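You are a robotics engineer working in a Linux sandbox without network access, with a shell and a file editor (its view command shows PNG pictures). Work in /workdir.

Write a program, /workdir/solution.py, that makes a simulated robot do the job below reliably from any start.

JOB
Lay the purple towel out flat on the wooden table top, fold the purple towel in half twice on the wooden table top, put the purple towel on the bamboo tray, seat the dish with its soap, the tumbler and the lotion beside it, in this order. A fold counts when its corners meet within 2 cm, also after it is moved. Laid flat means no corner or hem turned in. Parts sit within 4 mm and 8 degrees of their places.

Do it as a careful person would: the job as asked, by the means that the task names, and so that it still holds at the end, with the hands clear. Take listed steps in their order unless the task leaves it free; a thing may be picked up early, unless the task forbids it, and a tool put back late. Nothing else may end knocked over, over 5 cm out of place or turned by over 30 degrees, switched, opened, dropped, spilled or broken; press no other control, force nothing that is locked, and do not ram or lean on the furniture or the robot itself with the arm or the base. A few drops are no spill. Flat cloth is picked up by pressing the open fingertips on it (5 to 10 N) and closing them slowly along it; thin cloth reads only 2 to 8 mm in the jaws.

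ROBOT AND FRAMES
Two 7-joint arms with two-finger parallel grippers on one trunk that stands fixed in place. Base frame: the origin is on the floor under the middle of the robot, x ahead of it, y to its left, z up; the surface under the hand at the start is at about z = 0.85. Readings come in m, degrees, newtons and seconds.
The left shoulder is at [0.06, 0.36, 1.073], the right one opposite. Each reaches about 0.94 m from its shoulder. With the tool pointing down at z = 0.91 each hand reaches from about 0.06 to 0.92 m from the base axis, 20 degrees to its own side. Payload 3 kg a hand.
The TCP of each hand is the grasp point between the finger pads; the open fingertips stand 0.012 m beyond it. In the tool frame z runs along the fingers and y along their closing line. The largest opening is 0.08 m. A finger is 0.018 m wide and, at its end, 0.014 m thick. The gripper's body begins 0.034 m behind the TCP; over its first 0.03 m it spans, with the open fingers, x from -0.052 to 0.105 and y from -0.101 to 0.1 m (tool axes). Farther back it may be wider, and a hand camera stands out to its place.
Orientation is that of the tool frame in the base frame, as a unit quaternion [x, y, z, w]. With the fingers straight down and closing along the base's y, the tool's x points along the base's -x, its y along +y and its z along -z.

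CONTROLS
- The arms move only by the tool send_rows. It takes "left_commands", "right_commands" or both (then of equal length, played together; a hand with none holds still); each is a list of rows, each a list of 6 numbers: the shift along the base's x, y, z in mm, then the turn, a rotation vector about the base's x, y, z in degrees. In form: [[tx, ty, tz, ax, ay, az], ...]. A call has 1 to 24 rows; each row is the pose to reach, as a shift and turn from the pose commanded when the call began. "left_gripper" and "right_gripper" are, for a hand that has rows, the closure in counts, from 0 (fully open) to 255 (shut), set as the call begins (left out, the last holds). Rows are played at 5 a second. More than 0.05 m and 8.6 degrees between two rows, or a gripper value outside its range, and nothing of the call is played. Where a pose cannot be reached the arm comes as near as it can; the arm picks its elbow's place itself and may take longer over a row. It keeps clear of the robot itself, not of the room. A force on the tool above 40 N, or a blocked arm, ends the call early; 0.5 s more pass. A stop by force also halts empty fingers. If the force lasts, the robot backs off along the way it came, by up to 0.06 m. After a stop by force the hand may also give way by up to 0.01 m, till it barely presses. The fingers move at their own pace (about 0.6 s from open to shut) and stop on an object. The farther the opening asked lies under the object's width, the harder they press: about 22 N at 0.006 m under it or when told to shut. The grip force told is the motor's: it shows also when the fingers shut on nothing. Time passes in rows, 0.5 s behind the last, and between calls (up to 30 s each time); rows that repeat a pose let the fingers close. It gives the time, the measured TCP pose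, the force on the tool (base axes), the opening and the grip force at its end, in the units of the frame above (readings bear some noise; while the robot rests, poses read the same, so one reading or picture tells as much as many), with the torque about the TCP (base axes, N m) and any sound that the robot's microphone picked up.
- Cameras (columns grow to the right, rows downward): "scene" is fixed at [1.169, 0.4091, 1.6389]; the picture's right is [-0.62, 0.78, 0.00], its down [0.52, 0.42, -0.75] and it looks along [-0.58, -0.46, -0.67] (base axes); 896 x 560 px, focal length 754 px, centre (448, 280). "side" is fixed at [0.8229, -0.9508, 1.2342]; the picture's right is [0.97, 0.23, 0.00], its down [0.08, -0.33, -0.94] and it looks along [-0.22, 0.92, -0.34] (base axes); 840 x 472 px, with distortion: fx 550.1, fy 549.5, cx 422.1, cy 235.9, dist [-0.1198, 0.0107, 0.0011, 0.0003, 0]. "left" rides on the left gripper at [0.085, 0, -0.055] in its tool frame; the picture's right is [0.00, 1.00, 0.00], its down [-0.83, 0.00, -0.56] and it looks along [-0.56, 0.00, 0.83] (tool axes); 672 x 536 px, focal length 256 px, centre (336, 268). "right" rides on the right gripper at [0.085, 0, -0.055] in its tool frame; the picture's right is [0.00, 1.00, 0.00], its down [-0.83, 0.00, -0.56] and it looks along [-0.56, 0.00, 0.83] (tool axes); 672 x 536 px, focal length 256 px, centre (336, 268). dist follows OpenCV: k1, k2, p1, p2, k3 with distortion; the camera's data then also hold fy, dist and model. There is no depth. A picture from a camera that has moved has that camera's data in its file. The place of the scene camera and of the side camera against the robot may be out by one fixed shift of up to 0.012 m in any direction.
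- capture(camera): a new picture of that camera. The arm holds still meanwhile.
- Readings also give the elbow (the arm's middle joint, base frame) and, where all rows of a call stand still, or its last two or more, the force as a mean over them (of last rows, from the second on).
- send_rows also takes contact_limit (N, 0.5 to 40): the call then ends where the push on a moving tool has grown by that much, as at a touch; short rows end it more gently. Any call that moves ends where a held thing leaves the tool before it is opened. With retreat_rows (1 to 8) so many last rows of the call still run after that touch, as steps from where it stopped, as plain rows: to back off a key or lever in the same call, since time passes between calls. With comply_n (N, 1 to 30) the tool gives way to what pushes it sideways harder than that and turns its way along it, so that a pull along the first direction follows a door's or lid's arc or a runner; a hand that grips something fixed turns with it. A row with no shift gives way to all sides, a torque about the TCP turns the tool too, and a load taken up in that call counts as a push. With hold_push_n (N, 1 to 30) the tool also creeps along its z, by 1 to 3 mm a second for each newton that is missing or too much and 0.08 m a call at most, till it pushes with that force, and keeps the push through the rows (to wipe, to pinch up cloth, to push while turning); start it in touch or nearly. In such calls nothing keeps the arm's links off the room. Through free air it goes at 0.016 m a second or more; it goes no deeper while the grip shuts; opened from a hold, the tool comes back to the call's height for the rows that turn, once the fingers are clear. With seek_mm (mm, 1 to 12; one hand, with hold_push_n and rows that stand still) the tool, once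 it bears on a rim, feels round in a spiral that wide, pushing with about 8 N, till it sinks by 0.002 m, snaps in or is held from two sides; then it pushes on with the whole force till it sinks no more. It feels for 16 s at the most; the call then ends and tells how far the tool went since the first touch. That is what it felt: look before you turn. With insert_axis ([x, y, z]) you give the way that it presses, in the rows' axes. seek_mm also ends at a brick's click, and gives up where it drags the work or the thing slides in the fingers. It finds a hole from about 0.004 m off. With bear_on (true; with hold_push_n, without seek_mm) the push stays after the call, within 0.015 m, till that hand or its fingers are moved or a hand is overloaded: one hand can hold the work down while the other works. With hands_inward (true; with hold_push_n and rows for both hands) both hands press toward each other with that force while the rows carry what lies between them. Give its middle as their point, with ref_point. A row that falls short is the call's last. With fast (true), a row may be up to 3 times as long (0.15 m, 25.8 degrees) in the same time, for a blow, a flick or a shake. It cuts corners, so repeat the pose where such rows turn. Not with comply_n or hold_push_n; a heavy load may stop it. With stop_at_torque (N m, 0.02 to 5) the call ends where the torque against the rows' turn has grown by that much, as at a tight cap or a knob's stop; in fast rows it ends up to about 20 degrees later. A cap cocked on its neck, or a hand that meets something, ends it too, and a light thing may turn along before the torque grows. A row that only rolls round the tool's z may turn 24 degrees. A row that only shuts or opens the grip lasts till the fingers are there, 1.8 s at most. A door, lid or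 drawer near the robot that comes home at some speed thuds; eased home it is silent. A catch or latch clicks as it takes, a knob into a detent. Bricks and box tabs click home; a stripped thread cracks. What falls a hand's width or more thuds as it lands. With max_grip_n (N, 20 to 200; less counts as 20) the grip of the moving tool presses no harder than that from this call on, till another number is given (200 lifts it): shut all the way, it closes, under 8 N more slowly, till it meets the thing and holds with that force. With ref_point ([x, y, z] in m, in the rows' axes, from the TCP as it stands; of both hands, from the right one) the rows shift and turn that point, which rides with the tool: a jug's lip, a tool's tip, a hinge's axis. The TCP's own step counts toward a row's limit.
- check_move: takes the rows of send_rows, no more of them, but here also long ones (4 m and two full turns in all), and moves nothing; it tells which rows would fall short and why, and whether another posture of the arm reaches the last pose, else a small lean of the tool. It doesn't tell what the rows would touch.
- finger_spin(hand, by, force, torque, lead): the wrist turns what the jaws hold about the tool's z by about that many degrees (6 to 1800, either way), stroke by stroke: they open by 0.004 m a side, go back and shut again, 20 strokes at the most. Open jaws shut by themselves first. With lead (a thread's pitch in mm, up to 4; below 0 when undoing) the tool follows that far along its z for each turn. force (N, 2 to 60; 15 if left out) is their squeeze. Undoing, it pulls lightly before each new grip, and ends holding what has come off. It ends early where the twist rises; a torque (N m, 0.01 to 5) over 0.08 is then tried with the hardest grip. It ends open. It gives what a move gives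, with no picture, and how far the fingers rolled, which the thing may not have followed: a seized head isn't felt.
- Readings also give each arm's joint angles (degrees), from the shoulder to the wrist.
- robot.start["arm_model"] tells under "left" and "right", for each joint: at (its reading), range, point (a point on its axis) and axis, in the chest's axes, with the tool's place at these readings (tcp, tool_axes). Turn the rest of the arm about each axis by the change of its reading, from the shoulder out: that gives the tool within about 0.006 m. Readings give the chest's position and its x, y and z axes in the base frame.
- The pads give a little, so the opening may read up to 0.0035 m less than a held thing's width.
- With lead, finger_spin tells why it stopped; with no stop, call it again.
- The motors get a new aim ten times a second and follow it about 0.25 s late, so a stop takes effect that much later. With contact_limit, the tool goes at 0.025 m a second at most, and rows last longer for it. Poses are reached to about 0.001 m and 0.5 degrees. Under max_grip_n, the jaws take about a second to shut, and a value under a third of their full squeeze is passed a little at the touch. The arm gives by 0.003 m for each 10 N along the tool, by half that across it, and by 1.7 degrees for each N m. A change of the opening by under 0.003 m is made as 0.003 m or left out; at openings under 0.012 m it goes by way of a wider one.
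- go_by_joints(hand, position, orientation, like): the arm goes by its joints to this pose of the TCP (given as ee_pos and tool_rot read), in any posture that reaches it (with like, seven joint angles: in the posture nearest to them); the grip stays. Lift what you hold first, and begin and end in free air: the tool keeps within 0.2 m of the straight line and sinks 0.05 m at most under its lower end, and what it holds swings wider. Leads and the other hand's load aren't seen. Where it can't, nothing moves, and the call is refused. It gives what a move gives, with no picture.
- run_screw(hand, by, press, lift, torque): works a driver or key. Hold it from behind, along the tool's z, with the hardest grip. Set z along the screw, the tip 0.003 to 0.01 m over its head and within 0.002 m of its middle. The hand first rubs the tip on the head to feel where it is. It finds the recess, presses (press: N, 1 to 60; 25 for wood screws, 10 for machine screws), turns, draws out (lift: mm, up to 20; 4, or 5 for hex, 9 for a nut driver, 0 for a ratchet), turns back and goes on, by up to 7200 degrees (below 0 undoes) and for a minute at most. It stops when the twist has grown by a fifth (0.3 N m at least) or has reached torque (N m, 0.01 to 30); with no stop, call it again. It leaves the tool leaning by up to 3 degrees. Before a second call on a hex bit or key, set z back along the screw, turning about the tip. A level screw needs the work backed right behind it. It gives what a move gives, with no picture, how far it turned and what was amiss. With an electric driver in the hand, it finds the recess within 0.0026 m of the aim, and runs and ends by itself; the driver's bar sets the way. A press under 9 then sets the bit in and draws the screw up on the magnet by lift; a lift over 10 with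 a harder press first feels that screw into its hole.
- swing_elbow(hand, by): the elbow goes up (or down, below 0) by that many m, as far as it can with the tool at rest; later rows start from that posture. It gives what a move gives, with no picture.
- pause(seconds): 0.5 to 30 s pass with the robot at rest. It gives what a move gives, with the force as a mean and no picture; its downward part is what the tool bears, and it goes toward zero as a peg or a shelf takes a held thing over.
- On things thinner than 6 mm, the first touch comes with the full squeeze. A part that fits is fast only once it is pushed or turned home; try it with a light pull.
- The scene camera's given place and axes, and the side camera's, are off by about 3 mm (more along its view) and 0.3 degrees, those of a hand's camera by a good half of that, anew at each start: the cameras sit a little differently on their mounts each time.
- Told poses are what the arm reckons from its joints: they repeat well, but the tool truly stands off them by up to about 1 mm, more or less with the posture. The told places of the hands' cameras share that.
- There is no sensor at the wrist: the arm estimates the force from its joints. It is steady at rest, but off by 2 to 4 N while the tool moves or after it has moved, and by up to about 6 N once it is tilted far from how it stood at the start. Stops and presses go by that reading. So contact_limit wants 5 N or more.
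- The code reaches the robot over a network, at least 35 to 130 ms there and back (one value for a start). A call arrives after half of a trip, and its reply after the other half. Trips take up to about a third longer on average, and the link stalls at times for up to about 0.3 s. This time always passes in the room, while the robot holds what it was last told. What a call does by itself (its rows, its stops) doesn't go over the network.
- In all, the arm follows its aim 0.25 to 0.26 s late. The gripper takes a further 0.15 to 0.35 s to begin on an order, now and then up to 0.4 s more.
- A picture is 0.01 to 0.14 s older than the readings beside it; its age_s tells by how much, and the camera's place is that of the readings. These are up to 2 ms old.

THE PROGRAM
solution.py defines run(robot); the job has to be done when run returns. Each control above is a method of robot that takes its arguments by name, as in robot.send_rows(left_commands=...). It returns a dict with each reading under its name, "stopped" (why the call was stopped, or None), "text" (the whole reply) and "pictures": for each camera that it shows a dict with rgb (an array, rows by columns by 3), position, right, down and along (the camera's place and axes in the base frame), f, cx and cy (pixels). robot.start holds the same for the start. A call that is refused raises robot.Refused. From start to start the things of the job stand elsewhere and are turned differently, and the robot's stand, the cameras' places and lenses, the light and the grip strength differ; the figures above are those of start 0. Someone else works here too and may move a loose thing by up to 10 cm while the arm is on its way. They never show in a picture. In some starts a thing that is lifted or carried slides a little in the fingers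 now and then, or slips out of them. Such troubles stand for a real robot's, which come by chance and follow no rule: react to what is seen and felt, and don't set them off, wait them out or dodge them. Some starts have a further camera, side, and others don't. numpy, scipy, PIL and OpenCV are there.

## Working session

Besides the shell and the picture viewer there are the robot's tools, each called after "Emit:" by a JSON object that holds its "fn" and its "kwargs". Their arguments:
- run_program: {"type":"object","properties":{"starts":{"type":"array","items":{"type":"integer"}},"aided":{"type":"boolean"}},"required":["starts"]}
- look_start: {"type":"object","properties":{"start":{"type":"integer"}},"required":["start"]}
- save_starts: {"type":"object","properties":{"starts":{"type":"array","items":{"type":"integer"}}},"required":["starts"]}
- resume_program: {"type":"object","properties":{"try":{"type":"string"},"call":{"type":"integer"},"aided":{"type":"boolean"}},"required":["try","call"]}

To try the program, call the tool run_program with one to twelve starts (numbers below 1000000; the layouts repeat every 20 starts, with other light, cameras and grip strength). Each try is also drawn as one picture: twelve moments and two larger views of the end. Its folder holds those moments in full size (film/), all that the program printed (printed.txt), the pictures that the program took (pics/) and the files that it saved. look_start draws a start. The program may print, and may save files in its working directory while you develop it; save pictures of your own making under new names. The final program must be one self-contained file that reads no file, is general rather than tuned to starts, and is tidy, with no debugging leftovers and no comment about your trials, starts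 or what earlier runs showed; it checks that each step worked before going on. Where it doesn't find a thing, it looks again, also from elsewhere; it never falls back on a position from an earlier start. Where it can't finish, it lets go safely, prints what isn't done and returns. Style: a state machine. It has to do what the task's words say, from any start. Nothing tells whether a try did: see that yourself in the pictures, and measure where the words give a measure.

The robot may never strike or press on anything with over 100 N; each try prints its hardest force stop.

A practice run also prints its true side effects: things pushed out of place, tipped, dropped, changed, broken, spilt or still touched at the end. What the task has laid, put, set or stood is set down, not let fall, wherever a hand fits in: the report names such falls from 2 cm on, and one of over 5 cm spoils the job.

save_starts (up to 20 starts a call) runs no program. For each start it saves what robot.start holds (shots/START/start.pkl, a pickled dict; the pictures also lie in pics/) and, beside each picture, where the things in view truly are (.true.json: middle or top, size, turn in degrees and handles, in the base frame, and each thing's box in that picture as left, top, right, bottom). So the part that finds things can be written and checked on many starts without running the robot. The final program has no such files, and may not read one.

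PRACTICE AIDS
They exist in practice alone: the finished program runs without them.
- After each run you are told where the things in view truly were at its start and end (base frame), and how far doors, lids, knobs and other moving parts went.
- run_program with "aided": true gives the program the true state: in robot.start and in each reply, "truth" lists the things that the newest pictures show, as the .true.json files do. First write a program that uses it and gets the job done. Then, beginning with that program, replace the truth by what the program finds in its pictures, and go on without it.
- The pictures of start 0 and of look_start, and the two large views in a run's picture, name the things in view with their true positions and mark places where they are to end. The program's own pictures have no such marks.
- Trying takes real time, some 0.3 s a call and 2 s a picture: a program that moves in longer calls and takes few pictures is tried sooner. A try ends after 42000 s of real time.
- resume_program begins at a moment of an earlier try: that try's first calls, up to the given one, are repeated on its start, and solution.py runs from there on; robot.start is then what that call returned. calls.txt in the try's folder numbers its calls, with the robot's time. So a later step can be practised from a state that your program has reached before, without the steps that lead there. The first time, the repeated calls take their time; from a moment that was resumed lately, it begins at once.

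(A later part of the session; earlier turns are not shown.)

```bash
cd /workdir && cat src/c_models.py
```

```text
# ---------------------------------------------------------------- rigid things

@dataclass(frozen=True)
class Place:
    """Where a rigid thing is: the middle of its foot and its turn."""
    origin: np.ndarray
    turn: Rotation

    @staticmethod
    def upright(xy, height, yaw=0.0):
        return Place(lift(xy, height), Rotation.from_euler("z", yaw, degrees=True))

    @property
    def xy(self):
        return self.origin[:2]

    @property
    def height(self):
        return self.origin[2] - TABLE_Z

    @property
    def yaw(self):
        return bearing(self.turn.apply([1, 0, 0]))

    @property
    def lean(self):
        """How fingers lean that come straight from its top."""
        return Pose.measured(self.origin, (self.turn * FINGERS_DOWN).as_quat(), 0).lean

    def of(self, points):
        return self.origin + np.asarray(points) @ self.turn.as_matrix().T

    def nudged(self, by):
        return Place(self.of(by[:3]), self.turn * Rotation.from_rotvec(by[3:]))


def circle(radius, z, centre=(0.0, 0.0)):
    return np.array([[*(centre + radius * heading(angle)), z] for angle in range(0, 360, 10)])


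def rectangle(size, z, centre=(0.0, 0.0)):
    return np.array([[*(centre + vec(*size) * corner / 2), z] for corner in ((1, 1), (-1, 1), (-1, -1), (1, -1))])


def rounded(length, width, radius, z):
    return np.array([[*(vec(x * (length / 2 - radius), y * (width / 2 - radius)) + radius * heading(start + a)), z]
                     for x, y, start in ((1, 1, 0), (-1, 1, 90), (-1, -1, 180), (1, -1, 270))
                     for a in (0, 30, 60, 90)])


def along_loop(corners, spacing, measure=None):
    """Evenly spaced points on a closed polygon, each with the number of its side."""
    measure = corners if measure is None else measure
    lengths = np.linalg.norm(np.roll(measure, -1, 0) - measure, axis=1)
    ends = np.cumsum(lengths)
    run = np.arange(spacing / 2, ends[-1], spacing)
    side = np.searchsorted(ends, run)
    share = 1 - (ends[side] - run) / lengths[side]
    return corners[side] + (np.roll(corners, -1, 0) - corners)[side] * share[:, None], side


def outward(tangents):
    return np.c_[tangents[:, 1], -tangents[:, 0]] / np.linalg.norm(tangents, axis=1, keepdims=True)


PROFILE_STEP = 0.5


def falls(values):
    return values[:, :-2] - values[:, 2:]


def find_edges(shape, place, view, reach):
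    """Outline points of a shape, their normals in the picture, the edge's pixel and its clearness."""
    points, normals = shape.outline(place, view)
    pixels = view.project(place.of(points))
    steps = np.arange(-reach - 1, reach + 1.01, PROFILE_STEP)
    across = pixels[:, None] + normals[:, None] * steps[None, :, None]
    contrast = shape.contrast(view, across, fine=reach < 4)
    steps = steps[1:-1]
    best = 1 + np.argmax((contrast * np.exp(-0.5 * (steps / reach) ** 2))[:, 1:-1], axis=1)
    before, peak, after = (contrast[np.arange(len(points)), best + k] for k in (-1, 0, 1))
    between = np.clip(0.5 * (before - after) / np.minimum(before - 2 * peak + after, -1e-9), -1, 1)
    offsets = steps[best] + PROFILE_STEP * between
    seen = sample(view.clear, across).min(axis=1) > 0.99
    clearness = np.clip(peak, 0, 1) * (peak >= 0.97 * np.maximum(before, after))
    return points[seen], normals[seen], (pixels + normals * offsets[:, None])[seen], clearness[seen]


def all_edges(shape, place, view, reach):
    found = [find_edges(kind, place, view, reach) for kind in (shape, *shape.details)]
    return [np.concatenate(column) for column in zip(*found)]


def misses(place, view, edges):
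    points, normals, pixels, _ = edges
    return np.sum((view.project(place.of(points)) - pixels) * normals, axis=1)


def fit(shape, guess, views, slack, reaches=(8, 5, 3, 2), mount_slack=()):
    """Moves a shape onto its edges in the views; slack is how freely it may shift and turn.

    With mount_slack the camera's seat on the hand is fitted as well.
    Gives the place, the share of the outline that met an edge, and the mount.
    """
    scale = vec(*slack, *mount_slack)
    state = np.zeros(len(scale))

    def placed(state):
        if len(mount_slack):
            for view in views:
                view.remount((state * scale)[6:])
        return guess.nudged((state * scale)[:6])

    def residuals(state):
        place = placed(state)
        parts = [np.sqrt(weight) * misses(place, view, found) for view, found, weight in zip(views, edges, weights)]
        return np.concatenate([*parts, state])

    for reach in reaches:
        edges = [all_edges(shape, placed(state), view, reach) for view in views]
        for tolerance in (reach, reach / 2.5, reach / 4):
            place = placed(state)
            weights = [found[3] / (1 + (misses(place, view, found) / tolerance) ** 2) ** 2
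                       for view, found in zip(views, edges)]
            now = residuals(state)
            slopes = np.array([(residuals(state + 1e-3 * k) - now) / 1e-3 for k in np.eye(len(state))]).T
            state = state - np.linalg.solve(slopes.T @ slopes, slopes.T @ now)
    place = placed(state)
    met = np.concatenate([(abs(misses(place, view, found)) < 1.3) & (found[3] > 0.2)
                          for view, found in zip(views, edges)])
    return place, met.sum() / max(len(met), 30), (state * scale)[6:]


def on_level(slide=0.02, turn=0.3, rise=1e-5):
    return slide, slide, rise, 1e-5, 1e-5, turn


class LitEdges:
    """The borders of narrow top faces, which are brighter than what lies beside them.

    Each loop runs with its face on the left and comes with the spacing of its points.
    """

    def __init__(self, *spaced_loops):
        points, tangents = [], []
        for spacing, loops in spaced_loops:
            for loop in loops:
                on_loop, side = along_loop(loop, spacing)
                points.append(on_loop)
                tangents.append((np.roll(loop, -1, 0) - loop)[side])
        self.points, tangents = np.vstack(points), np.vstack(tangents)
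        self.tangents = tangents / np.linalg.norm(tangents, axis=1, keepdims=True)

    def outline(self, place, view):
        ahead = view.project(place.of(self.points + 0.001 * self.tangents))
        return self.points, outward(view.project(place.of(self.points)) - ahead + 1e-9)

    def contrast(self, view, across, fine):
        green = sample(view.colour[..., 1], across)
        return falls(green) / (0.12 * green.max(axis=1, keepdims=True) + 5)


class Mouth(LitEdges):
    """The inner edge of a deep rim, which only shows from well above."""

    def outline(self, place, view):
        points, normals = super().outline(place, view)
        sight = view.position - place.of(points)
        steep = sight[:, 2] > 0.7 * np.linalg.norm(sight, axis=1)
        return points[steep], normals[steep]


class Tray(LitEdges):
    """The bamboo tray, known by the tops of its walls. The seats lie on its -y side."""
    SIZE = vec(0.25, 0.33)
    WALL, HEIGHT, FLOOR = 0.006, 0.026, 0.006
    DIVIDER_Y = -0.055
    BAY, BAY_SIZE = vec(0.0, 0.0535), vec(0.238, 0.211)
    DISH_SEAT, TUMBLER_SEAT, LOTION_SEAT = vec(-0.068, -0.108), vec(0.019, -0.108), vec(0.088, -0.108)
    details = ()

    def __init__(self):
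        inside = self.SIZE - 2 * self.WALL
        walls = [rectangle(self.SIZE, self.HEIGHT), rectangle(inside, self.HEIGHT)[::-1],
                 rectangle((inside[0], self.WALL), self.HEIGHT, (0, self.DIVIDER_Y))]
        seats = [rectangle((0.095, 0.067), 0.012, self.DISH_SEAT),
                 rectangle((0.087, 0.059), 0.012, self.DISH_SEAT)[::-1],
                 circle(0.03, 0.014, self.TUMBLER_SEAT), circle(0.026, 0.014, self.TUMBLER_SEAT)[::-1],
                 circle(0.02, 0.02, self.LOTION_SEAT), circle(0.016, 0.02, self.LOTION_SEAT)[::-1]]
        super().__init__((0.008, walls), (0.004, seats))

    def contrast(self, view, across, fine):
        covered = np.maximum(sample(view.looks["purple"], across), sample(view.looks["teal"], across))
        return super().contrast(view, across, fine) * (covered.max(axis=1, keepdims=True) < 0.5)

    def search(self, view, grid):
        """The best match of thin bright lines to the walls, anywhere on the grid."""
        points = grid.points(self.HEIGHT)
        lines = cv2.morphologyEx(view.at("light", points), cv2.MORPH_TOPHAT, np.ones((7, 7), np.uint8))
        lines = (np.minimum(lines, 0.25) * view.at("wood", points) * view.sees(points)).astype(np.float32)
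        middle = np.vstack([along_loop(rectangle(self.SIZE - self.WALL, 0), grid.cell)[0],
                            along_loop(rectangle((self.SIZE[0], 1e-4), 0, (0, self.DIVIDER_Y)), 2 * grid.cell)[0]])
        half = round(0.22 / grid.cell)
        best = (-1.0, None)
        for yaw in range(-30, 31, 2):
            pattern = np.zeros((2 * half + 1,) * 2, np.float32)
            cells = np.round(Place.upright((0, 0), 0, yaw).of(middle)[:, :2] / grid.cell).astype(int) + half
            pattern[cells[:, 0], cells[:, 1]] = 1 / len(cells)
            pattern = cv2.GaussianBlur(pattern, (0, 0), 0.8) - cv2.GaussianBlur(pattern, (0, 0), 5)
            match = cv2.filter2D(lines, -1, pattern, borderType=cv2.BORDER_CONSTANT)
            if match.max() > best[0]:
                best = (match.max(), Place.upright(grid.xy(np.unravel_index(match.argmax(), match.shape)), 0, yaw))
        return best[1]


TRAY = Tray()


@dataclass(frozen=True, eq=False)
class Item:
    """One of the goods, long side along x: convex parts from the top down, and marks that show its materials."""
    name: str
    material: str
    parts: tuple
    marks: tuple
    period: int  # The turn after which it looks the same; 0 if it is round.
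    details: tuple = ()

    @property
    def is_round(self):
        return self.period == 0

    @property
    def is_toppled(self):
        return self.period == 360

    @property
    def size(self):
        return np.ptp(np.vstack(self.parts), axis=0)

    def slack(self, slide, turn, rise, tilt=1e-5):
        """How freely a fit may move it. A toppled item may rest on a rim with one end."""
        tilts = (1e-5, 0.15) if self.is_toppled else (tilt, tilt)
        return slide, slide, rise, *tilts, 1e-5 if self.is_round else turn

    def outline(self, place, view):
        points, normals, covers = [], [], []
        for part in self.parts:
            pixels = view.project(place.of(part)).astype(np.float32)
            hull = cv2.convexHull(pixels, returnPoints=False)[:, 0]
            spacing = max(2.0, cv2.arcLength(pixels[hull], True) / 120)
            on_hull, side = along_loop(part[hull], spacing, pixels[hull])
            shown = [all(cv2.pointPolygonTest(cover, pixel.tolist(), True) < -2 for cover in covers)
                     for pixel in view.project(place.of(on_hull))]
            points.append(on_hull[shown])
            normals.append(outward((np.roll(pixels[hull], -1, 0) - pixels[hull])[side])[shown])
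            covers.append(pixels[hull])
        return np.vstack(points), np.vstack(normals)

    def contrast(self, view, across, fine):
        like = sample(view.looks[self.material], across)
        change = np.linalg.norm([falls(sample(view.colour[..., k], across)) for k in range(3)], axis=0)
        ends = ndimage.maximum_filter1d(np.maximum(falls(like), 0), 3, axis=1)
        return change / (change + 15) * (np.minimum(2.5 * ends, 1) + (0.4 if fine else 0.2))

    def likeness(self, view, origins, yaw):
        """For each foot point: how well the marks show there and the surroundings differ."""
        turn = Rotation.from_euler("z", yaw, degrees=True)
        shown = [view.at(material, origins[:, None] + turn.apply(points)).mean(axis=1)
                 for material, points in self.marks]
        material, rim = self.marks[0]
        away = outward(np.roll(rim, -1, 0) - np.roll(rim, 1, 0))
        around = rim + 0.008 * np.c_[away, np.zeros(len(rim))]
        spill = view.at(material, origins[:, None] + turn.apply(around)).mean(axis=1)
        return np.prod(shown, axis=0) * (1 - 0.7 * spill)

    def search(self, view, grid, height, taken):
        """Likely places on the grid, the best first."""
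        shows = cv2.blur(view.at(self.marks[0][0], grid.points(height + self.size[2])), (5, 5)) > 0.3
        origins = grid.points(height)[shows & view.sees(grid.points(height + self.size[2]))]
        for xy in taken:
            origins = origins[np.linalg.norm(origins[:, :2] - xy, axis=1) > 0.042]
        if not len(origins):
            return []
        yaws = list(range(0, self.period, 15)) or [0]
        scores = np.array([self.likeness(view, origins, yaw) for yaw in yaws])
        places = []
        while len(places) < 3 and scores.max() > 0.15:
            turn, spot = np.unravel_index(scores.argmax(), scores.shape)
            places.append(Place.upright(origins[spot, :2], height, yaws[turn]))
            scores[:, np.linalg.norm(origins - origins[spot], axis=1) < 0.02] = 0
        return places


def band(length, width, radius, z):
    return along_loop(rounded(length, width, radius, z), 0.008)[0]


def bevelled(length, width, radius, levels):
    return np.vstack([rounded(length - 2 * inset, width - 2 * inset, radius - inset, z) for inset, z in levels])


def turned(levels):
    return np.vstack([circle(radius, z) for radius, z in levels])


RIB_HEIGHT = 0.009
DISH = Item("dish", "teal",
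            (bevelled(0.084, 0.056, 0.0012, ((0.001, 0), (0, 0.001), (0, 0.017), (0.001, 0.018))),),
            (("teal", band(0.08, 0.052, 0.002, 0.018)),), 180,
            (LitEdges((0.003, [rectangle((0.0765, 0.049), 0.018)[::-1]]),
                      (0.004, [rectangle((0.0035, 0.04), RIB_HEIGHT, (x, 0)) for x in (-0.02, 0, 0.02)])),))
SOAP = Item("soap", "soap",
            (bevelled(0.068, 0.044, 0.008, ((0.007, 0), (0.002, 0.002), (0, 0.007), (0, 0.017), (0.002, 0.022),
                                            (0.007, 0.024))),),
            (("cream", band(0.061, 0.037, 0.006, 0.022)), ("cream", band(0.04, 0.016, 0.006, 0.024))), 180)
TUMBLER = Item("tumbler", "teal", (turned(((0.0245, 0), (0.028, 0.078))),),
               (("teal", circle(0.026, 0.078)), ("teal", circle(0.014, 0.03))), 0,
               (Mouth((0.003, [circle(0.0252, 0.078)[::-1]])),))
LOTION = Item("lotion", "lotion",
              (turned(((0.009, 0.063), (0.009, 0.077), (0.008, 0.078))),
               turned(((0.014, 0), (0.015, 0.002), (0.015, 0.058), (0.0095, 0.062)))),
              (("white", circle(0.0065, 0.078)), ("peach", circle(0.013, 0.058))), 0)
GOODS = (DISH, SOAP, TUMBLER, LOTION)
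GOODS_FLOOR = 0.0055
TOPPLED_GRIP = 0.05
WIDE_REACHES = (16, 12, 8, 5, 3, 2)


def toppled(item, marks):
    """The item on its side, its foot toward x and the point where it is gripped over the origin."""
    parts = tuple(np.c_[TOPPLED_GRIP - part[:, 2], part[:, 1], part[:, 0] + item.size[0] / 2] for part in item.parts)
    return Item("toppled " + item.name, item.material, parts[::-1], marks, 360)


TOPPLED = {TUMBLER: toppled(TUMBLER, (("teal", band(0.07, 0.044, 0.004, 0.038) + [0.011, 0, 0]),)),
           LOTION: toppled(LOTION, (("lotion", band(0.05, 0.024, 0.004, 0.018) + [0.02, 0, 0]),
                                    ("white", circle(0.004, 0.018, (-0.02, 0))),
                                    ("peach", box((-0.007, -0.004, 0.046, 0.048), (-0.006, 0, 0.006), (0.028,)))))}


def locate(item, view, grid, taken=()):
    """How sure it is, and where the item is in this view or None. Other things stand at the spots that are taken."""
    best = (0.3, None)
    reaches = WIDE_REACHES if item.is_toppled else WIDE_REACHES[2:]
    for guess in item.search(view, grid, GOODS_FLOOR, taken):
        place, met, _ = fit(item, guess, [view], item.slack(0.01, 0.2, 0.002), reaches)
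        score = met * math.sqrt(item.likeness(view, place.origin[None], place.yaw)[0])
        if score > best[0]:
            best = (score, place)
    return best


def follow(item, rough, view):
    """The item's place in a close view, where it may be tipped on a rim; None if it is not about where it was."""
    best = (0.0, None)
    for doubt, slack, reaches in ((0.0, item.slack(0.005, 0.1, 0.002), (5, 3, 2)),
                                  (0.05, item.slack(0.01, 0.2, 0.002), WIDE_REACHES),
                                  (0.17, item.slack(0.01, 0.2, 0.01, 0.2), (24, 16, *WIDE_REACHES))):
        place, met, _ = fit(item, rough, [view], slack, reaches)
        alike = item.likeness(view, place.origin[None], place.yaw)[0] > 0.1
        if met - doubt > best[0] and met > (0.5 if alike else 0.8):
            best = (met - doubt, place)
    return best[1]


def with_ends_told(place, view):
    """The toppled tumbler's place, from a view off one end. Its outline is alike both ways, but its mouth is dark."""
    length, radius = TUMBLER.size[2], TUMBLER.size[0] / 2
    middle = vec(TOPPLED_GRIP - length / 2, 0, radius)
    near = np.sign(place.turn.inv().apply(view.position - place.of(middle))[0])
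    end, top = (np.median(view.at("light", place.of(middle + points))) for points in
                (box([near * length / 2], (-0.008, 0, 0.008), (-0.008, 0, 0.008)),
                 box((-0.015, 0, 0.015), (-0.016, -0.008, 0.008, 0.016), [0.025])))
    if (end < top - 0.65) == (near < 0):
        return place
    return follow(TOPPLED[TUMBLER], place.nudged(vec(2 * middle[0], 0, 0, 0, 0, math.pi)), view)


def standing_place(item, rough, views):
    """The views tell height poorly, so an item at about the height of a tray's floor is taken to stand on it."""
    place = fit(item, rough, views, item.slack(0.003, 0.05, 0.002), (3, 2))[0]
    if item.is_toppled or abs(place.height - GOODS_FLOOR) > 0.0045 or np.linalg.norm(place.lean) > 3:
        return place
    return fit(item, Place.upright(place.xy, GOODS_FLOOR, place.yaw), views, item.slack(0.003, 0.05, 0.0002), (3, 2))[0]


def held_place(item, view, expected, sideways):
    """Where the held item really is. It may have slid down in the fingers, and about that far along the pads."""
    slack = (sideways, 0.0015, 0.004, 0.005, 12 * sideways, 0.01)
    best = (expected, 0.0)
    for down in (0, 0.005, 0.01):
        place, met, _ = fit(item, expected.nudged(vec(0, 0, -down, 0, 0, 0)), [view], slack)
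        if met > best[1] + 0.03:
            best = (place, met)
    return best


def table_edge(view):
    """The x of the table's near edge: the first long step from the dull floor up to wood. None if not in view."""
    grid = Grid(view.position[:2] - [0.15, 0.3], view.position[:2] + [0.3, 0.3], 0.002)
    points = grid.points(0)
    glow = view.at("light", points) + 2 * view.at("warmth", points)
    step = ndimage.gaussian_filter1d(glow, 1.5, axis=0, order=1) * np.roll(view.at("wood", points), -3, axis=0)
    known = ndimage.minimum_filter1d(view.sees(points), 11, axis=0, mode="constant")
    rows = np.array([np.percentile(row[seen], 35) if seen.sum() > 80 else 0 for row, seen in zip(step, known)])
    if rows.max() < 0.04:
        return None
    first = np.argmax(rows > max(0.04, 0.4 * rows.max()))
    return float(grid.low[0] + grid.cell * (first + rows[first:first + 5].argmax()))
```

```bash
cd /workdir && sed -n 1,400p src/f_job.py
```

```text
# ---------------------------------------------------------------- the job

AHEAD = vec(1, 0)
LAYER = 0.005
ONE_PINCHED_LAYER = (0.0028, 0.0054)
# By the number of layers: how far a hem stands out over the table's edge to be gripped by its faces.
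OVERHANG = {1: 0.024, 2: 0.021, 4: 0.03}
# For one and two layers: what a hand's aim allows, ahead and to the left, for the layers' creep in later steps.
ALLOWANCE = {1: {LEFT: vec(0.003, 0.008), RIGHT: vec(-0.003, 0.008)}, 2: dict.fromkeys(BOTH, vec(-0.002, -0.002))}
# The hand's way into the bay and out of it: distance ahead of the middle, height, lean.
INTO_BAY = ((0.13, 0.21, 30), (0.12, 0.18, 35), (0.06, 0.16, 40), (0.01, 0.115, 40), (-0.035, 0.08, 40),
            (-0.053, 0.072, 40))
OUT_OF_BAY = ((-0.078, 0.097, 40), (-0.088, 0.14, 20))
NO_TOE, TOE_IN, TOE_LEFT_OUT = {LEFT: 0, RIGHT: 0}, {LEFT: 8, RIGHT: 8}, {LEFT: -30, RIGHT: 8}
STEPS = ("lay the towel flat", "fold it once", "fold it twice", "put it on the tray",
         *("seat the " + item.name for item in GOODS))


def abreast(places, height, ahead=AHEAD, lean=0, toe_in=NO_TOE):
    """The hands side by side, cameras outward, jaws closing along the way ahead."""
    return reachable({hand: Pose(xy, height, bearing(ahead) - 90 * SIDE[hand],
                                 lean * ahead - SIDE[hand] * toe_in[hand] * left_of(ahead))
                      for hand, xy in places.items()})


def pair(x, y, half_gap):
    return {hand: vec(x, y + side * half_gap) for hand, side in SIDE.items()}


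def scooping(places, height, toe_in, opening=FULL_OPENING, lean=45):
    """The leaning poses in which the tips of the lower fingers are at these places."""
    poses = abreast(places, height, AHEAD, lean, toe_in)
    tips = {hand: pose.rotation.apply([0, -SIDE[hand] * opening / 2, FINGERTIP]) for hand, pose in poses.items()}
    return {hand: pose.moved(-tips[hand][:2], -tips[hand][2]) for hand, pose in poses.items()}


class Job:
    """Each state is a method that checks its own result and returns the next state."""
    TRIES = 6

    def __init__(self, robot):
        self.robot = robot
        self.arms = Arms(robot)
        self.mount = {hand: np.zeros(6) for hand in BOTH}
        self.wood = dict.fromkeys(BOTH)
        self.todo = STEPS
        self.edge = self.tray = self.towel = self.hem = self.depth = None
        self.smoothed = self.rubbed_in = False
        self.places = {}
        self.overview = self.grasp = self.held = None
        self.failed_grasps = []

    def run(self, state):
        visits = Counter()
        while state:
            visits[state, self.todo] += 1
            only_looks = state in (self.size_up, self.check_flat, self.find_item, self.check_seat)
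            if visits[state, self.todo] > self.TRIES * (2 if only_looks else 1):
                break
            try:
                state = state()
            except (StepFailed, ValueError, self.robot.Refused) as trouble:
                print(f"{state.__name__}: {trouble}")
                self.let_go()
                if state not in (self.survey, self.review):
                    state = self.size_up if "put it on the tray" in self.todo else self.find_item
        self.let_go()
        print("Not done: " + ", ".join(self.todo) if self.todo else "Done.")

    def done(self, step):
        """This step holds now; those after it are still to do."""
        self.todo = STEPS[STEPS.index(step) + 1:]

    def let_go(self):
        """Sets down whatever is held, opens the jaws and lifts both hands clear."""
        arms = self.arms
        try:
            holding = [hand for hand in BOTH if arms.reply[hand + "_grasp_force"] > 5 and arms.opening(hand) > 0.0015]
            if holding:
                lower = {hand: replace(arms.pose[hand], xy=np.maximum(arms.pose[hand].xy, [self.edge + 0.1, -1]))
                         for hand in holding}
                arms.try_move(lower)
                arms.try_move(at_height(lower, 0.025), contact_limit=6)
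                arms.stay(holding, 2, jaws=max(arms.opening(hand) for hand in holding) + NARROW_GAP)
            clear = reachable({hand: Pose(pose.xy, max(pose.height, 0.18), pose.yaw)
                               for hand, pose in arms.pose.items()})
            arms.try_move({hand: arms.pose[hand].moved(up=0.03) for hand in BOTH}, clear)
            arms.stay(BOTH, jaws=FULL_OPENING)
            for hand in BOTH:
                if arms.is_twisted(hand):
                    arms.untwist(hand, within_reach(hand, Pose(clear[hand].xy, 0.25, -45 * SIDE[hand])))
        except self.robot.Refused as trouble:
            print(f"could not clear the hands: {trouble}")

    def look(self, hand):
        self.arms.come_to_rest()
        picture = self.robot.capture(camera=hand)["pictures"][hand]
        view = View(picture, self.arms.pose[hand], self.arms.opening(hand), self.mount[hand], self.wood[hand])
        self.wood[hand] = view.wood
        return view

    # ------------------------------------------------------------ finding the way about

    def survey(self):
        """Finds the tray and the table's edge, and with them how the right camera sits on its hand."""
        for x, y in ((0.5, -0.27), (0.6, -0.2), (0.44, -0.4)):
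            self.arms.move({RIGHT: Pose(vec(x, y), 0.32), LEFT: Pose(vec(x, y + 0.58), 0.32)}, jaws=FULL_OPENING)
            views = [self.look(RIGHT)]
            self.edge = table_edge(views[0])
            if self.find_tray(views[0]) and self.edge:
                break
        else:
            raise StepFailed("the tray or the table's edge is not in view")
        self.towel = towel_outline([self.look(LEFT)], self.table_grid(0.003), 0.015)
        for pose in (Pose(vec(self.edge + 0.1, self.tray.xy[1]), 0.22), Pose(self.tray.xy - [0.06, 0.03], 0.17, 90)):
            self.arms.move(reachable({RIGHT: pose}))
            views.append(self.look(RIGHT))
        self.tray, met, mount = fit(TRAY, self.tray, views, on_level(), (6, 4, 3, 2), [0.002] * 3 + [0.003] * 3)
        if met < 0.6:
            raise StepFailed("the views of the tray disagree")
        self.mount[RIGHT] = mount
        self.edge = table_edge(views[1]) or self.edge
        return self.bring_towel

    def table_grid(self, cell):
        return Grid(vec(self.edge - 0.06, -0.6), vec(self.edge + 0.5, 0.8), cell)

    def find_tray(self, view):
        """Follows the tray from where it was, or searches for it; True if it was seen."""
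        def guesses():
            if self.tray:
                yield self.tray
            yield TRAY.search(view, Grid(vec(0.3, -0.75), vec(1.1, 0.25), 0.002))

        for guess in guesses():
            place, met, _ = fit(TRAY, guess, [view], on_level(), (5, 3, 2))
            if met > 0.45:
                self.tray = place
                return True
        return False

    @property
    def lane(self):
        """The y along which the towel is spread: beside the tray and within reach of both hands."""
        return float(np.clip(0.0, self.tray.xy[1] + 0.35, self.tray.xy[1] + 0.38))

    @property
    def near_lane(self):
        """The y along which the folded towel lies."""
        return self.tray.xy[1] + 0.305

    def see_towel(self, poses, height):
        """The towel's outline from these poses; from higher up if it isn't wholly in view."""
        for up in (0.0, 0.08, 0.16):
            self.arms.move(reachable({hand: pose.moved(up=up) for hand, pose in poses.items()}), jaws=FULL_OPENING)
            views = [self.look(hand) for hand in poses]
            rough = towel_outline(views, self.table_grid(0.003), height)
            if rough:
                close = Grid(rough.centre - 0.28, rough.centre + 0.28, 0.001)
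                self.towel = towel_outline(views, close, height) or rough
                if self.towel.whole:
                    return views
        raise StepFailed("the towel is not wholly in view")

    def see_from_both_sides(self, x, y, layers):
        return self.see_towel(abreast(pair(self.edge + x, y, 0.09), 0.2 - 0.015 * layers), layers * LAYER)

    # ------------------------------------------------------------ handling cloth

    def hover(self, poses, jaws, height):
        """Brings the hands over these poses and makes sure that the towel is still where it was."""
        self.arms.move(reachable({hand: pose.moved(up=0.075) for hand, pose in poses.items()}), jaws=jaws)
        if not self.towel.still_there([self.look(hand) for hand in poses], height, self.edge):
            raise StepFailed("the towel has been moved")

    def touch_down(self, poses, jaws, force):
        """Presses the fingertips on the cloth, whose top the poses give."""
        self.arms.move({hand: pose.moved(up=FINGERTIP + 0.02) for hand, pose in poses.items()},
                       {hand: pose.moved(up=FINGERTIP) for hand, pose in poses.items()}, jaws=jaws)
        self.arms.stay(poses, 4, hold_push_n=force)

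    def pinch(self, poses, jaws, force):
        self.touch_down(poses, jaws, force)
        self.arms.stay(poses, 3, hold_push_n=force, jaws=0)
        self.arms.try_move(self.arms.raised(poses, 0.004), jaws=0)

    def unpinch(self, hands, jaws):
        """Opens the jaws while they press on the cloth, which draws the pinch flat."""
        self.arms.stay(hands, 3, hold_push_n=4)
        self.arms.stay(hands, 3, hold_push_n=4, jaws=jaws)

    def pinch_top_layer(self, poses, jaws):
        """Pinches with both hands till each holds one layer. A layer under it is shed by gripping higher."""
        arms = self.arms
        self.pinch(poses, jaws, 5)
        for _ in range(6):
            empty = [hand for hand in BOTH if arms.opening(hand) < min(ONE_PINCHED_LAYER)]
            thick = [hand for hand in BOTH if arms.opening(hand) > max(ONE_PINCHED_LAYER)]
            if empty:
                jaws += 0.002
                self.pinch({hand: poses[hand] for hand in empty}, jaws, 6)
            elif thick:
                arms.stay(thick, jaws=0.026)
                arms.move(arms.raised(thick, 0.004))
                arms.stay(thick, jaws=0)
            else:
                return
        raise StepFailed("the hem's corners could not be pinched alone")

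    def slide(self, starts, way, jaws):
        """Moves the cloth over the table under the fingertips."""
        arms = self.arms
        self.touch_down(starts, jaws, 7)
        level = [reachable({hand: pose.at(arms.pose[hand].height) for hand, pose in station.items()})
                 for station in way]
        arms.try_move(*level, step=0.016, hold_push_n=7)
        arms.move(arms.raised(starts, 0.05))

    def overhang(self, layers):
        """How far the near hem stands out over the table's edge. A single layer droops there, so its far hem tells."""
        near, far = self.towel.hem(NEAR), self.towel.hem(FAR)
        seen = {hand: self.edge - near[hand][0] for hand in BOTH}
        return {hand: max(out, self.edge + self.depth[hand] - far[hand][0]) if layers == 1 and out > 0.002 else out
                for hand, out in seen.items()}

    def draw_to(self, overhang, layers):
        """Slides the towel by its leading corners till its near hem stands out that far."""
        astray = self.towel.centre[1] - self.lane if layers == 1 else 0.0
        aside = -np.clip(astray, -0.04, 0.04) if abs(astray) > 0.03 else 0.0
        shifts = {hand: vec(now - overhang, aside) for hand, now in self.overhang(layers).items()}
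        if shifts[LEFT][0] + shifts[RIGHT][0] > 0.012:
            spots = {hand: vec(min(x - 0.05, farthest_x(hand, y) - shifts[hand][0]), y)
                     for hand, (x, y) in self.towel.hem(FAR).items()}
        else:
            spots = {hand: vec(max(x + 0.06, self.edge + 0.05, self.edge + 0.03 - shifts[hand][0]), y)
                     for hand, (x, y) in self.towel.hem(NEAR).items()}
        before, after = spots[LEFT] - spots[RIGHT], spots[LEFT] + shifts[LEFT] - spots[RIGHT] - shifts[RIGHT]
        slack = np.linalg.norm(before) - np.linalg.norm(after)
        shifts = {hand: shifts[hand] + [0, SIDE[hand] * slack / 2] for hand in BOTH}
        starts = abreast(spots, layers * LAYER, toe_in=TOE_IN)
        self.hover(starts, 0.03, layers * LAYER)
        self.slide(starts, [{hand: pose.moved(shifts[hand]) for hand, pose in starts.items()}], 0.03)

    def scoop(self, hem, toe_in, layers):
        """Grips what stands out over the table's edge by its faces; the lower fingers come up from below."""
        arms = self.arms
        before = {hand: vec(min(x, self.edge - 0.02) - 0.016, y) for hand, (x, y) in hem.items()}
        under = {hand: vec(self.edge - 0.005, y) for hand, (_, y) in hem.items()}
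        above = scooping(before, 0.035, toe_in, lean=22)
        wide, shut = scooping(under, 0.004, toe_in), scooping(under, 0.004, toe_in, 0.008 + 0.0015 * layers)
        arms.move(above, scooping(before, -0.03, toe_in), jaws=FULL_OPENING)
        arms.move(scooping(under, -0.03, toe_in), wide, step=0.012)
        arms.send({hand: [wide[hand].toward(shut[hand], share) for share in (0.1, 0.4, 0.7, 1, 1, 1)]
                   for hand in hem}, jaws=0)
        if min(arms.opening(hand) for hand in hem) < 0.0019 * layers - 0.0003:
            arms.send({hand: [shut[hand].toward(wide[hand], share) for share in (0.4, 0.7, 1)] for hand in hem},
                      jaws=FULL_OPENING)
            arms.move(scooping(before, 0, toe_in), above)
            raise StepFailed("not all layers were caught")

    def take_near_hem(self, layers, height):
        """Brings the near hem over the table's edge and lifts it by its corners. Gives how the hands are toed."""
        for _ in range(4):
            beyond = vec(*self.overhang(layers).values()) - OVERHANG[layers]
            if beyond.min() > -0.006 and beyond.max() < 0.009 and np.ptp(beyond) < 0.01:
                break
            self.draw_to(OVERHANG[layers], layers)
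            self.see_from_both_sides(0.12, self.towel.centre[1], layers)
        else:
            raise StepFailed("the hem could not be brought over the table's edge")
        hem = self.towel.hem(NEAR)
        # Close before its shoulder the left arm can only lean the hand with the wrist turned aside.
        toe_in = TOE_LEFT_OUT if layers == 1 and stretch(LEFT, hem[LEFT]) < 0.34 else TOE_IN
        self.scoop(hem, toe_in, layers)

        def holding(x, height, lean):
            places = {hand: vec(self.edge + x, self.arms.pose[hand].xy[1]) for hand in BOTH}
            return abreast(places, height, AHEAD, lean, toe_in)

        self.arms.move(holding(0.012, 0.075, 25), holding(0.02, height + 0.02, 0), holding(0.06, height, 0), step=0.02)
        self.check_held(BOTH)
        return toe_in

    def check_held(self, hands):
        if min(self.arms.opening(hand) for hand in hands) < 0.001:
            raise StepFailed("the towel slipped out of a hand")

    def let_hem_down(self, hands, ahead):
        """Opens the jaws and strokes the upright hem flat."""
        arms = self.arms
        arms.stay(hands, jaws=0.04)
        arms.move(arms.raised(hands, 0.003, 0.04 * ahead), step=0.02)
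        arms.move(arms.raised(hands, 0.06, 0.005 * ahead))

    def fold_over(self, length, layers):
        """Takes the near hem, draws the towel within easy reach and lays that hem on the far one."""
        arms, edge = self.arms, self.edge
        toe_in = self.take_near_hem(layers, length / 2)
        y, middle = self.towel.meeting_point(NEAR, layers)[0][1], self.towel.centre[1]
        offsets = {hand: vec(-out, arms.pose[hand].xy[1] - y) + ALLOWANCE[layers][hand]
                   for hand, out in self.overhang(layers).items()}
        ahead_of_hands = Grid(vec(edge + 0.11, middle - 0.22), vec(edge + 0.4, middle + 0.22), 0.001)
        lying = towel_outline([self.look(hand) for hand in BOTH], ahead_of_hands, layers * LAYER)
        if not lying:
            raise StepFailed("the far hem is not in view")
        far, ahead = lying.meeting_point(FAR, layers)

        def holding(short, height):
            places = {hand: far + (along - short) * ahead + beside * left_of(ahead)
                      for hand, (along, beside) in offsets.items()}
            return abreast(places, height, ahead, 0, toe_in)

        low = FINGERTIP + 0.002 + 0.012 * layers
        arms.move(holding(0.046, low + 0.047), holding(0, low), step=0.015)
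        self.check_held(BOTH)
        self.let_hem_down(BOTH, ahead)
        self.see_from_both_sides(far[0] - edge - length / 4, middle, 2 * layers)

    def lay_out(self):
        """Lets the held towel hang beyond the table's edge and draws it onto the top."""
        arms = self.arms
        half_gap = np.linalg.norm(arms.pose[LEFT].xy - arms.pose[RIGHT].xy) / 2

        def holding(x, height):
            return abreast(pair(self.edge + x, self.lane, half_gap), height)

        arms.move(at_height(arms.pose, 0.18), holding(0.06, 0.37), holding(-0.04, 0.37), step=0.035)
        arms.move(holding(-0.04, 0.31), step=0.03, dwell=1)
        self.check_held(BOTH)
        end = holding(0.35, 0.022)
        for hand, pose in end.items():
            roll = math.radians(abs(pose.lean[0]))
            end[hand] = pose.at(max(pose.height, 0.016 + 0.102 * math.sin(roll) - 0.034 * math.cos(roll)))
        arms.try_move(holding(0.06, 0.28), end, step=0.03)

    # ------------------------------------------------------------ the towel

    def size_up(self):
        """Looks at what has become of the towel and picks the step that fits its shape."""
        y = np.clip(self.towel.centre[1] if self.towel else self.lane, self.lane - 0.1, self.lane + 0.12)
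        self.see_from_both_sides(0.16, y, 1)
        towel = self.towel
        if "fold it twice" not in self.todo and towel.area < 0.36 * TOWEL_AREA:
            return self.draw_packet if towel.centre[1] > self.near_lane - 0.12 else self.check_bay
        if "fold it once" not in self.todo and towel.measures(TOWEL_LENGTH / 2, TOWEL_WIDTH, 0.03, True):
            return self.turn_strip if towel.size[0] < towel.size[1] else self.fold_twice
        self.todo = STEPS
        return self.check_flat if towel.lies_open else self.bring_towel

    def see_bundle(self):
        """The free hem on top of the bundle, from its right corner to its left."""
        middle = self.towel.centre if self.towel else vec(self.edge + 0.15, self.lane + 0.2)
        self.arms.move({RIGHT: Pose(vec(self.edge + 0.11, min(self.lane, middle[1]) - 0.22), 0.18, 90)})
        for _ in range(2):
            back = max(0.0, self.towel.size[0] / 2 - 0.07) if self.towel else 0.0
            view, = self.see_towel({LEFT: Pose(middle + [0.04 - back, 0], 0.17)}, 0.02)
            if np.linalg.norm(self.towel.centre - middle) < 0.04:
                break
            middle = self.towel.centre
        hem = top_hem(view, self.towel, 0.024)
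        return self.towel.corners[1:3] if hem is None else hem[[0, -1]]

    def bring_towel(self):
        """Slides the bundle within reach of both hands."""
        right, left = self.hem = self.see_bundle()
        if stretch(RIGHT, right) > 0.77 or stretch(LEFT, left) > 0.77:
            ahead = -left_of(unit(left - right))
            start = {LEFT: Pose((right + left) / 2 - 0.025 * ahead, 0.025, bearing(ahead))}
            self.hover(start, 0.04, 0.02)
            self.slide(reachable(start), [{LEFT: Pose(vec(self.edge + 0.12, self.lane + 0.05), 0)}], 0.04)
            self.towel = self.towel.moved(self.arms.pose[LEFT].xy - start[LEFT].xy)
            self.hem = self.see_bundle()
        return self.spread_towel

    def spread_towel(self):
        """Takes the top hem by its corners and lays the towel out."""
        arms = self.arms
        right, left = self.hem
        along = unit(left - right)
        ahead = -left_of(along)
        spots = {LEFT: left - 0.019 * along - 0.03 * ahead, RIGHT: right + 0.022 * along - 0.025 * ahead}
        grips = abreast(spots, 0.016, ahead)
        self.hover(grips, 0.03, 0.016)
        self.pinch_top_layer(grips, 0.03)
        arms.move(arms.raised(BOTH, 0.045), step=0.03)
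        self.check_held(BOTH)
        self.lay_out()
        low = [hand for hand in BOTH if arms.pose[hand].height < 0.025 and abs(arms.pose[hand].lean[0]) < 12]
        if low:
            self.unpinch(low, 0.032)
        arms.stay(BOTH, jaws=0.035)
        arms.move(arms.raised(BOTH, 0.06, (-0.02, 0)))
        self.smoothed = False
        return self.check_flat

    def check_flat(self):
        """Flat means full size, all of it on the table, and the same corners seen from both sides."""
        views = self.see_from_both_sides(0.18, self.lane, 1)
```

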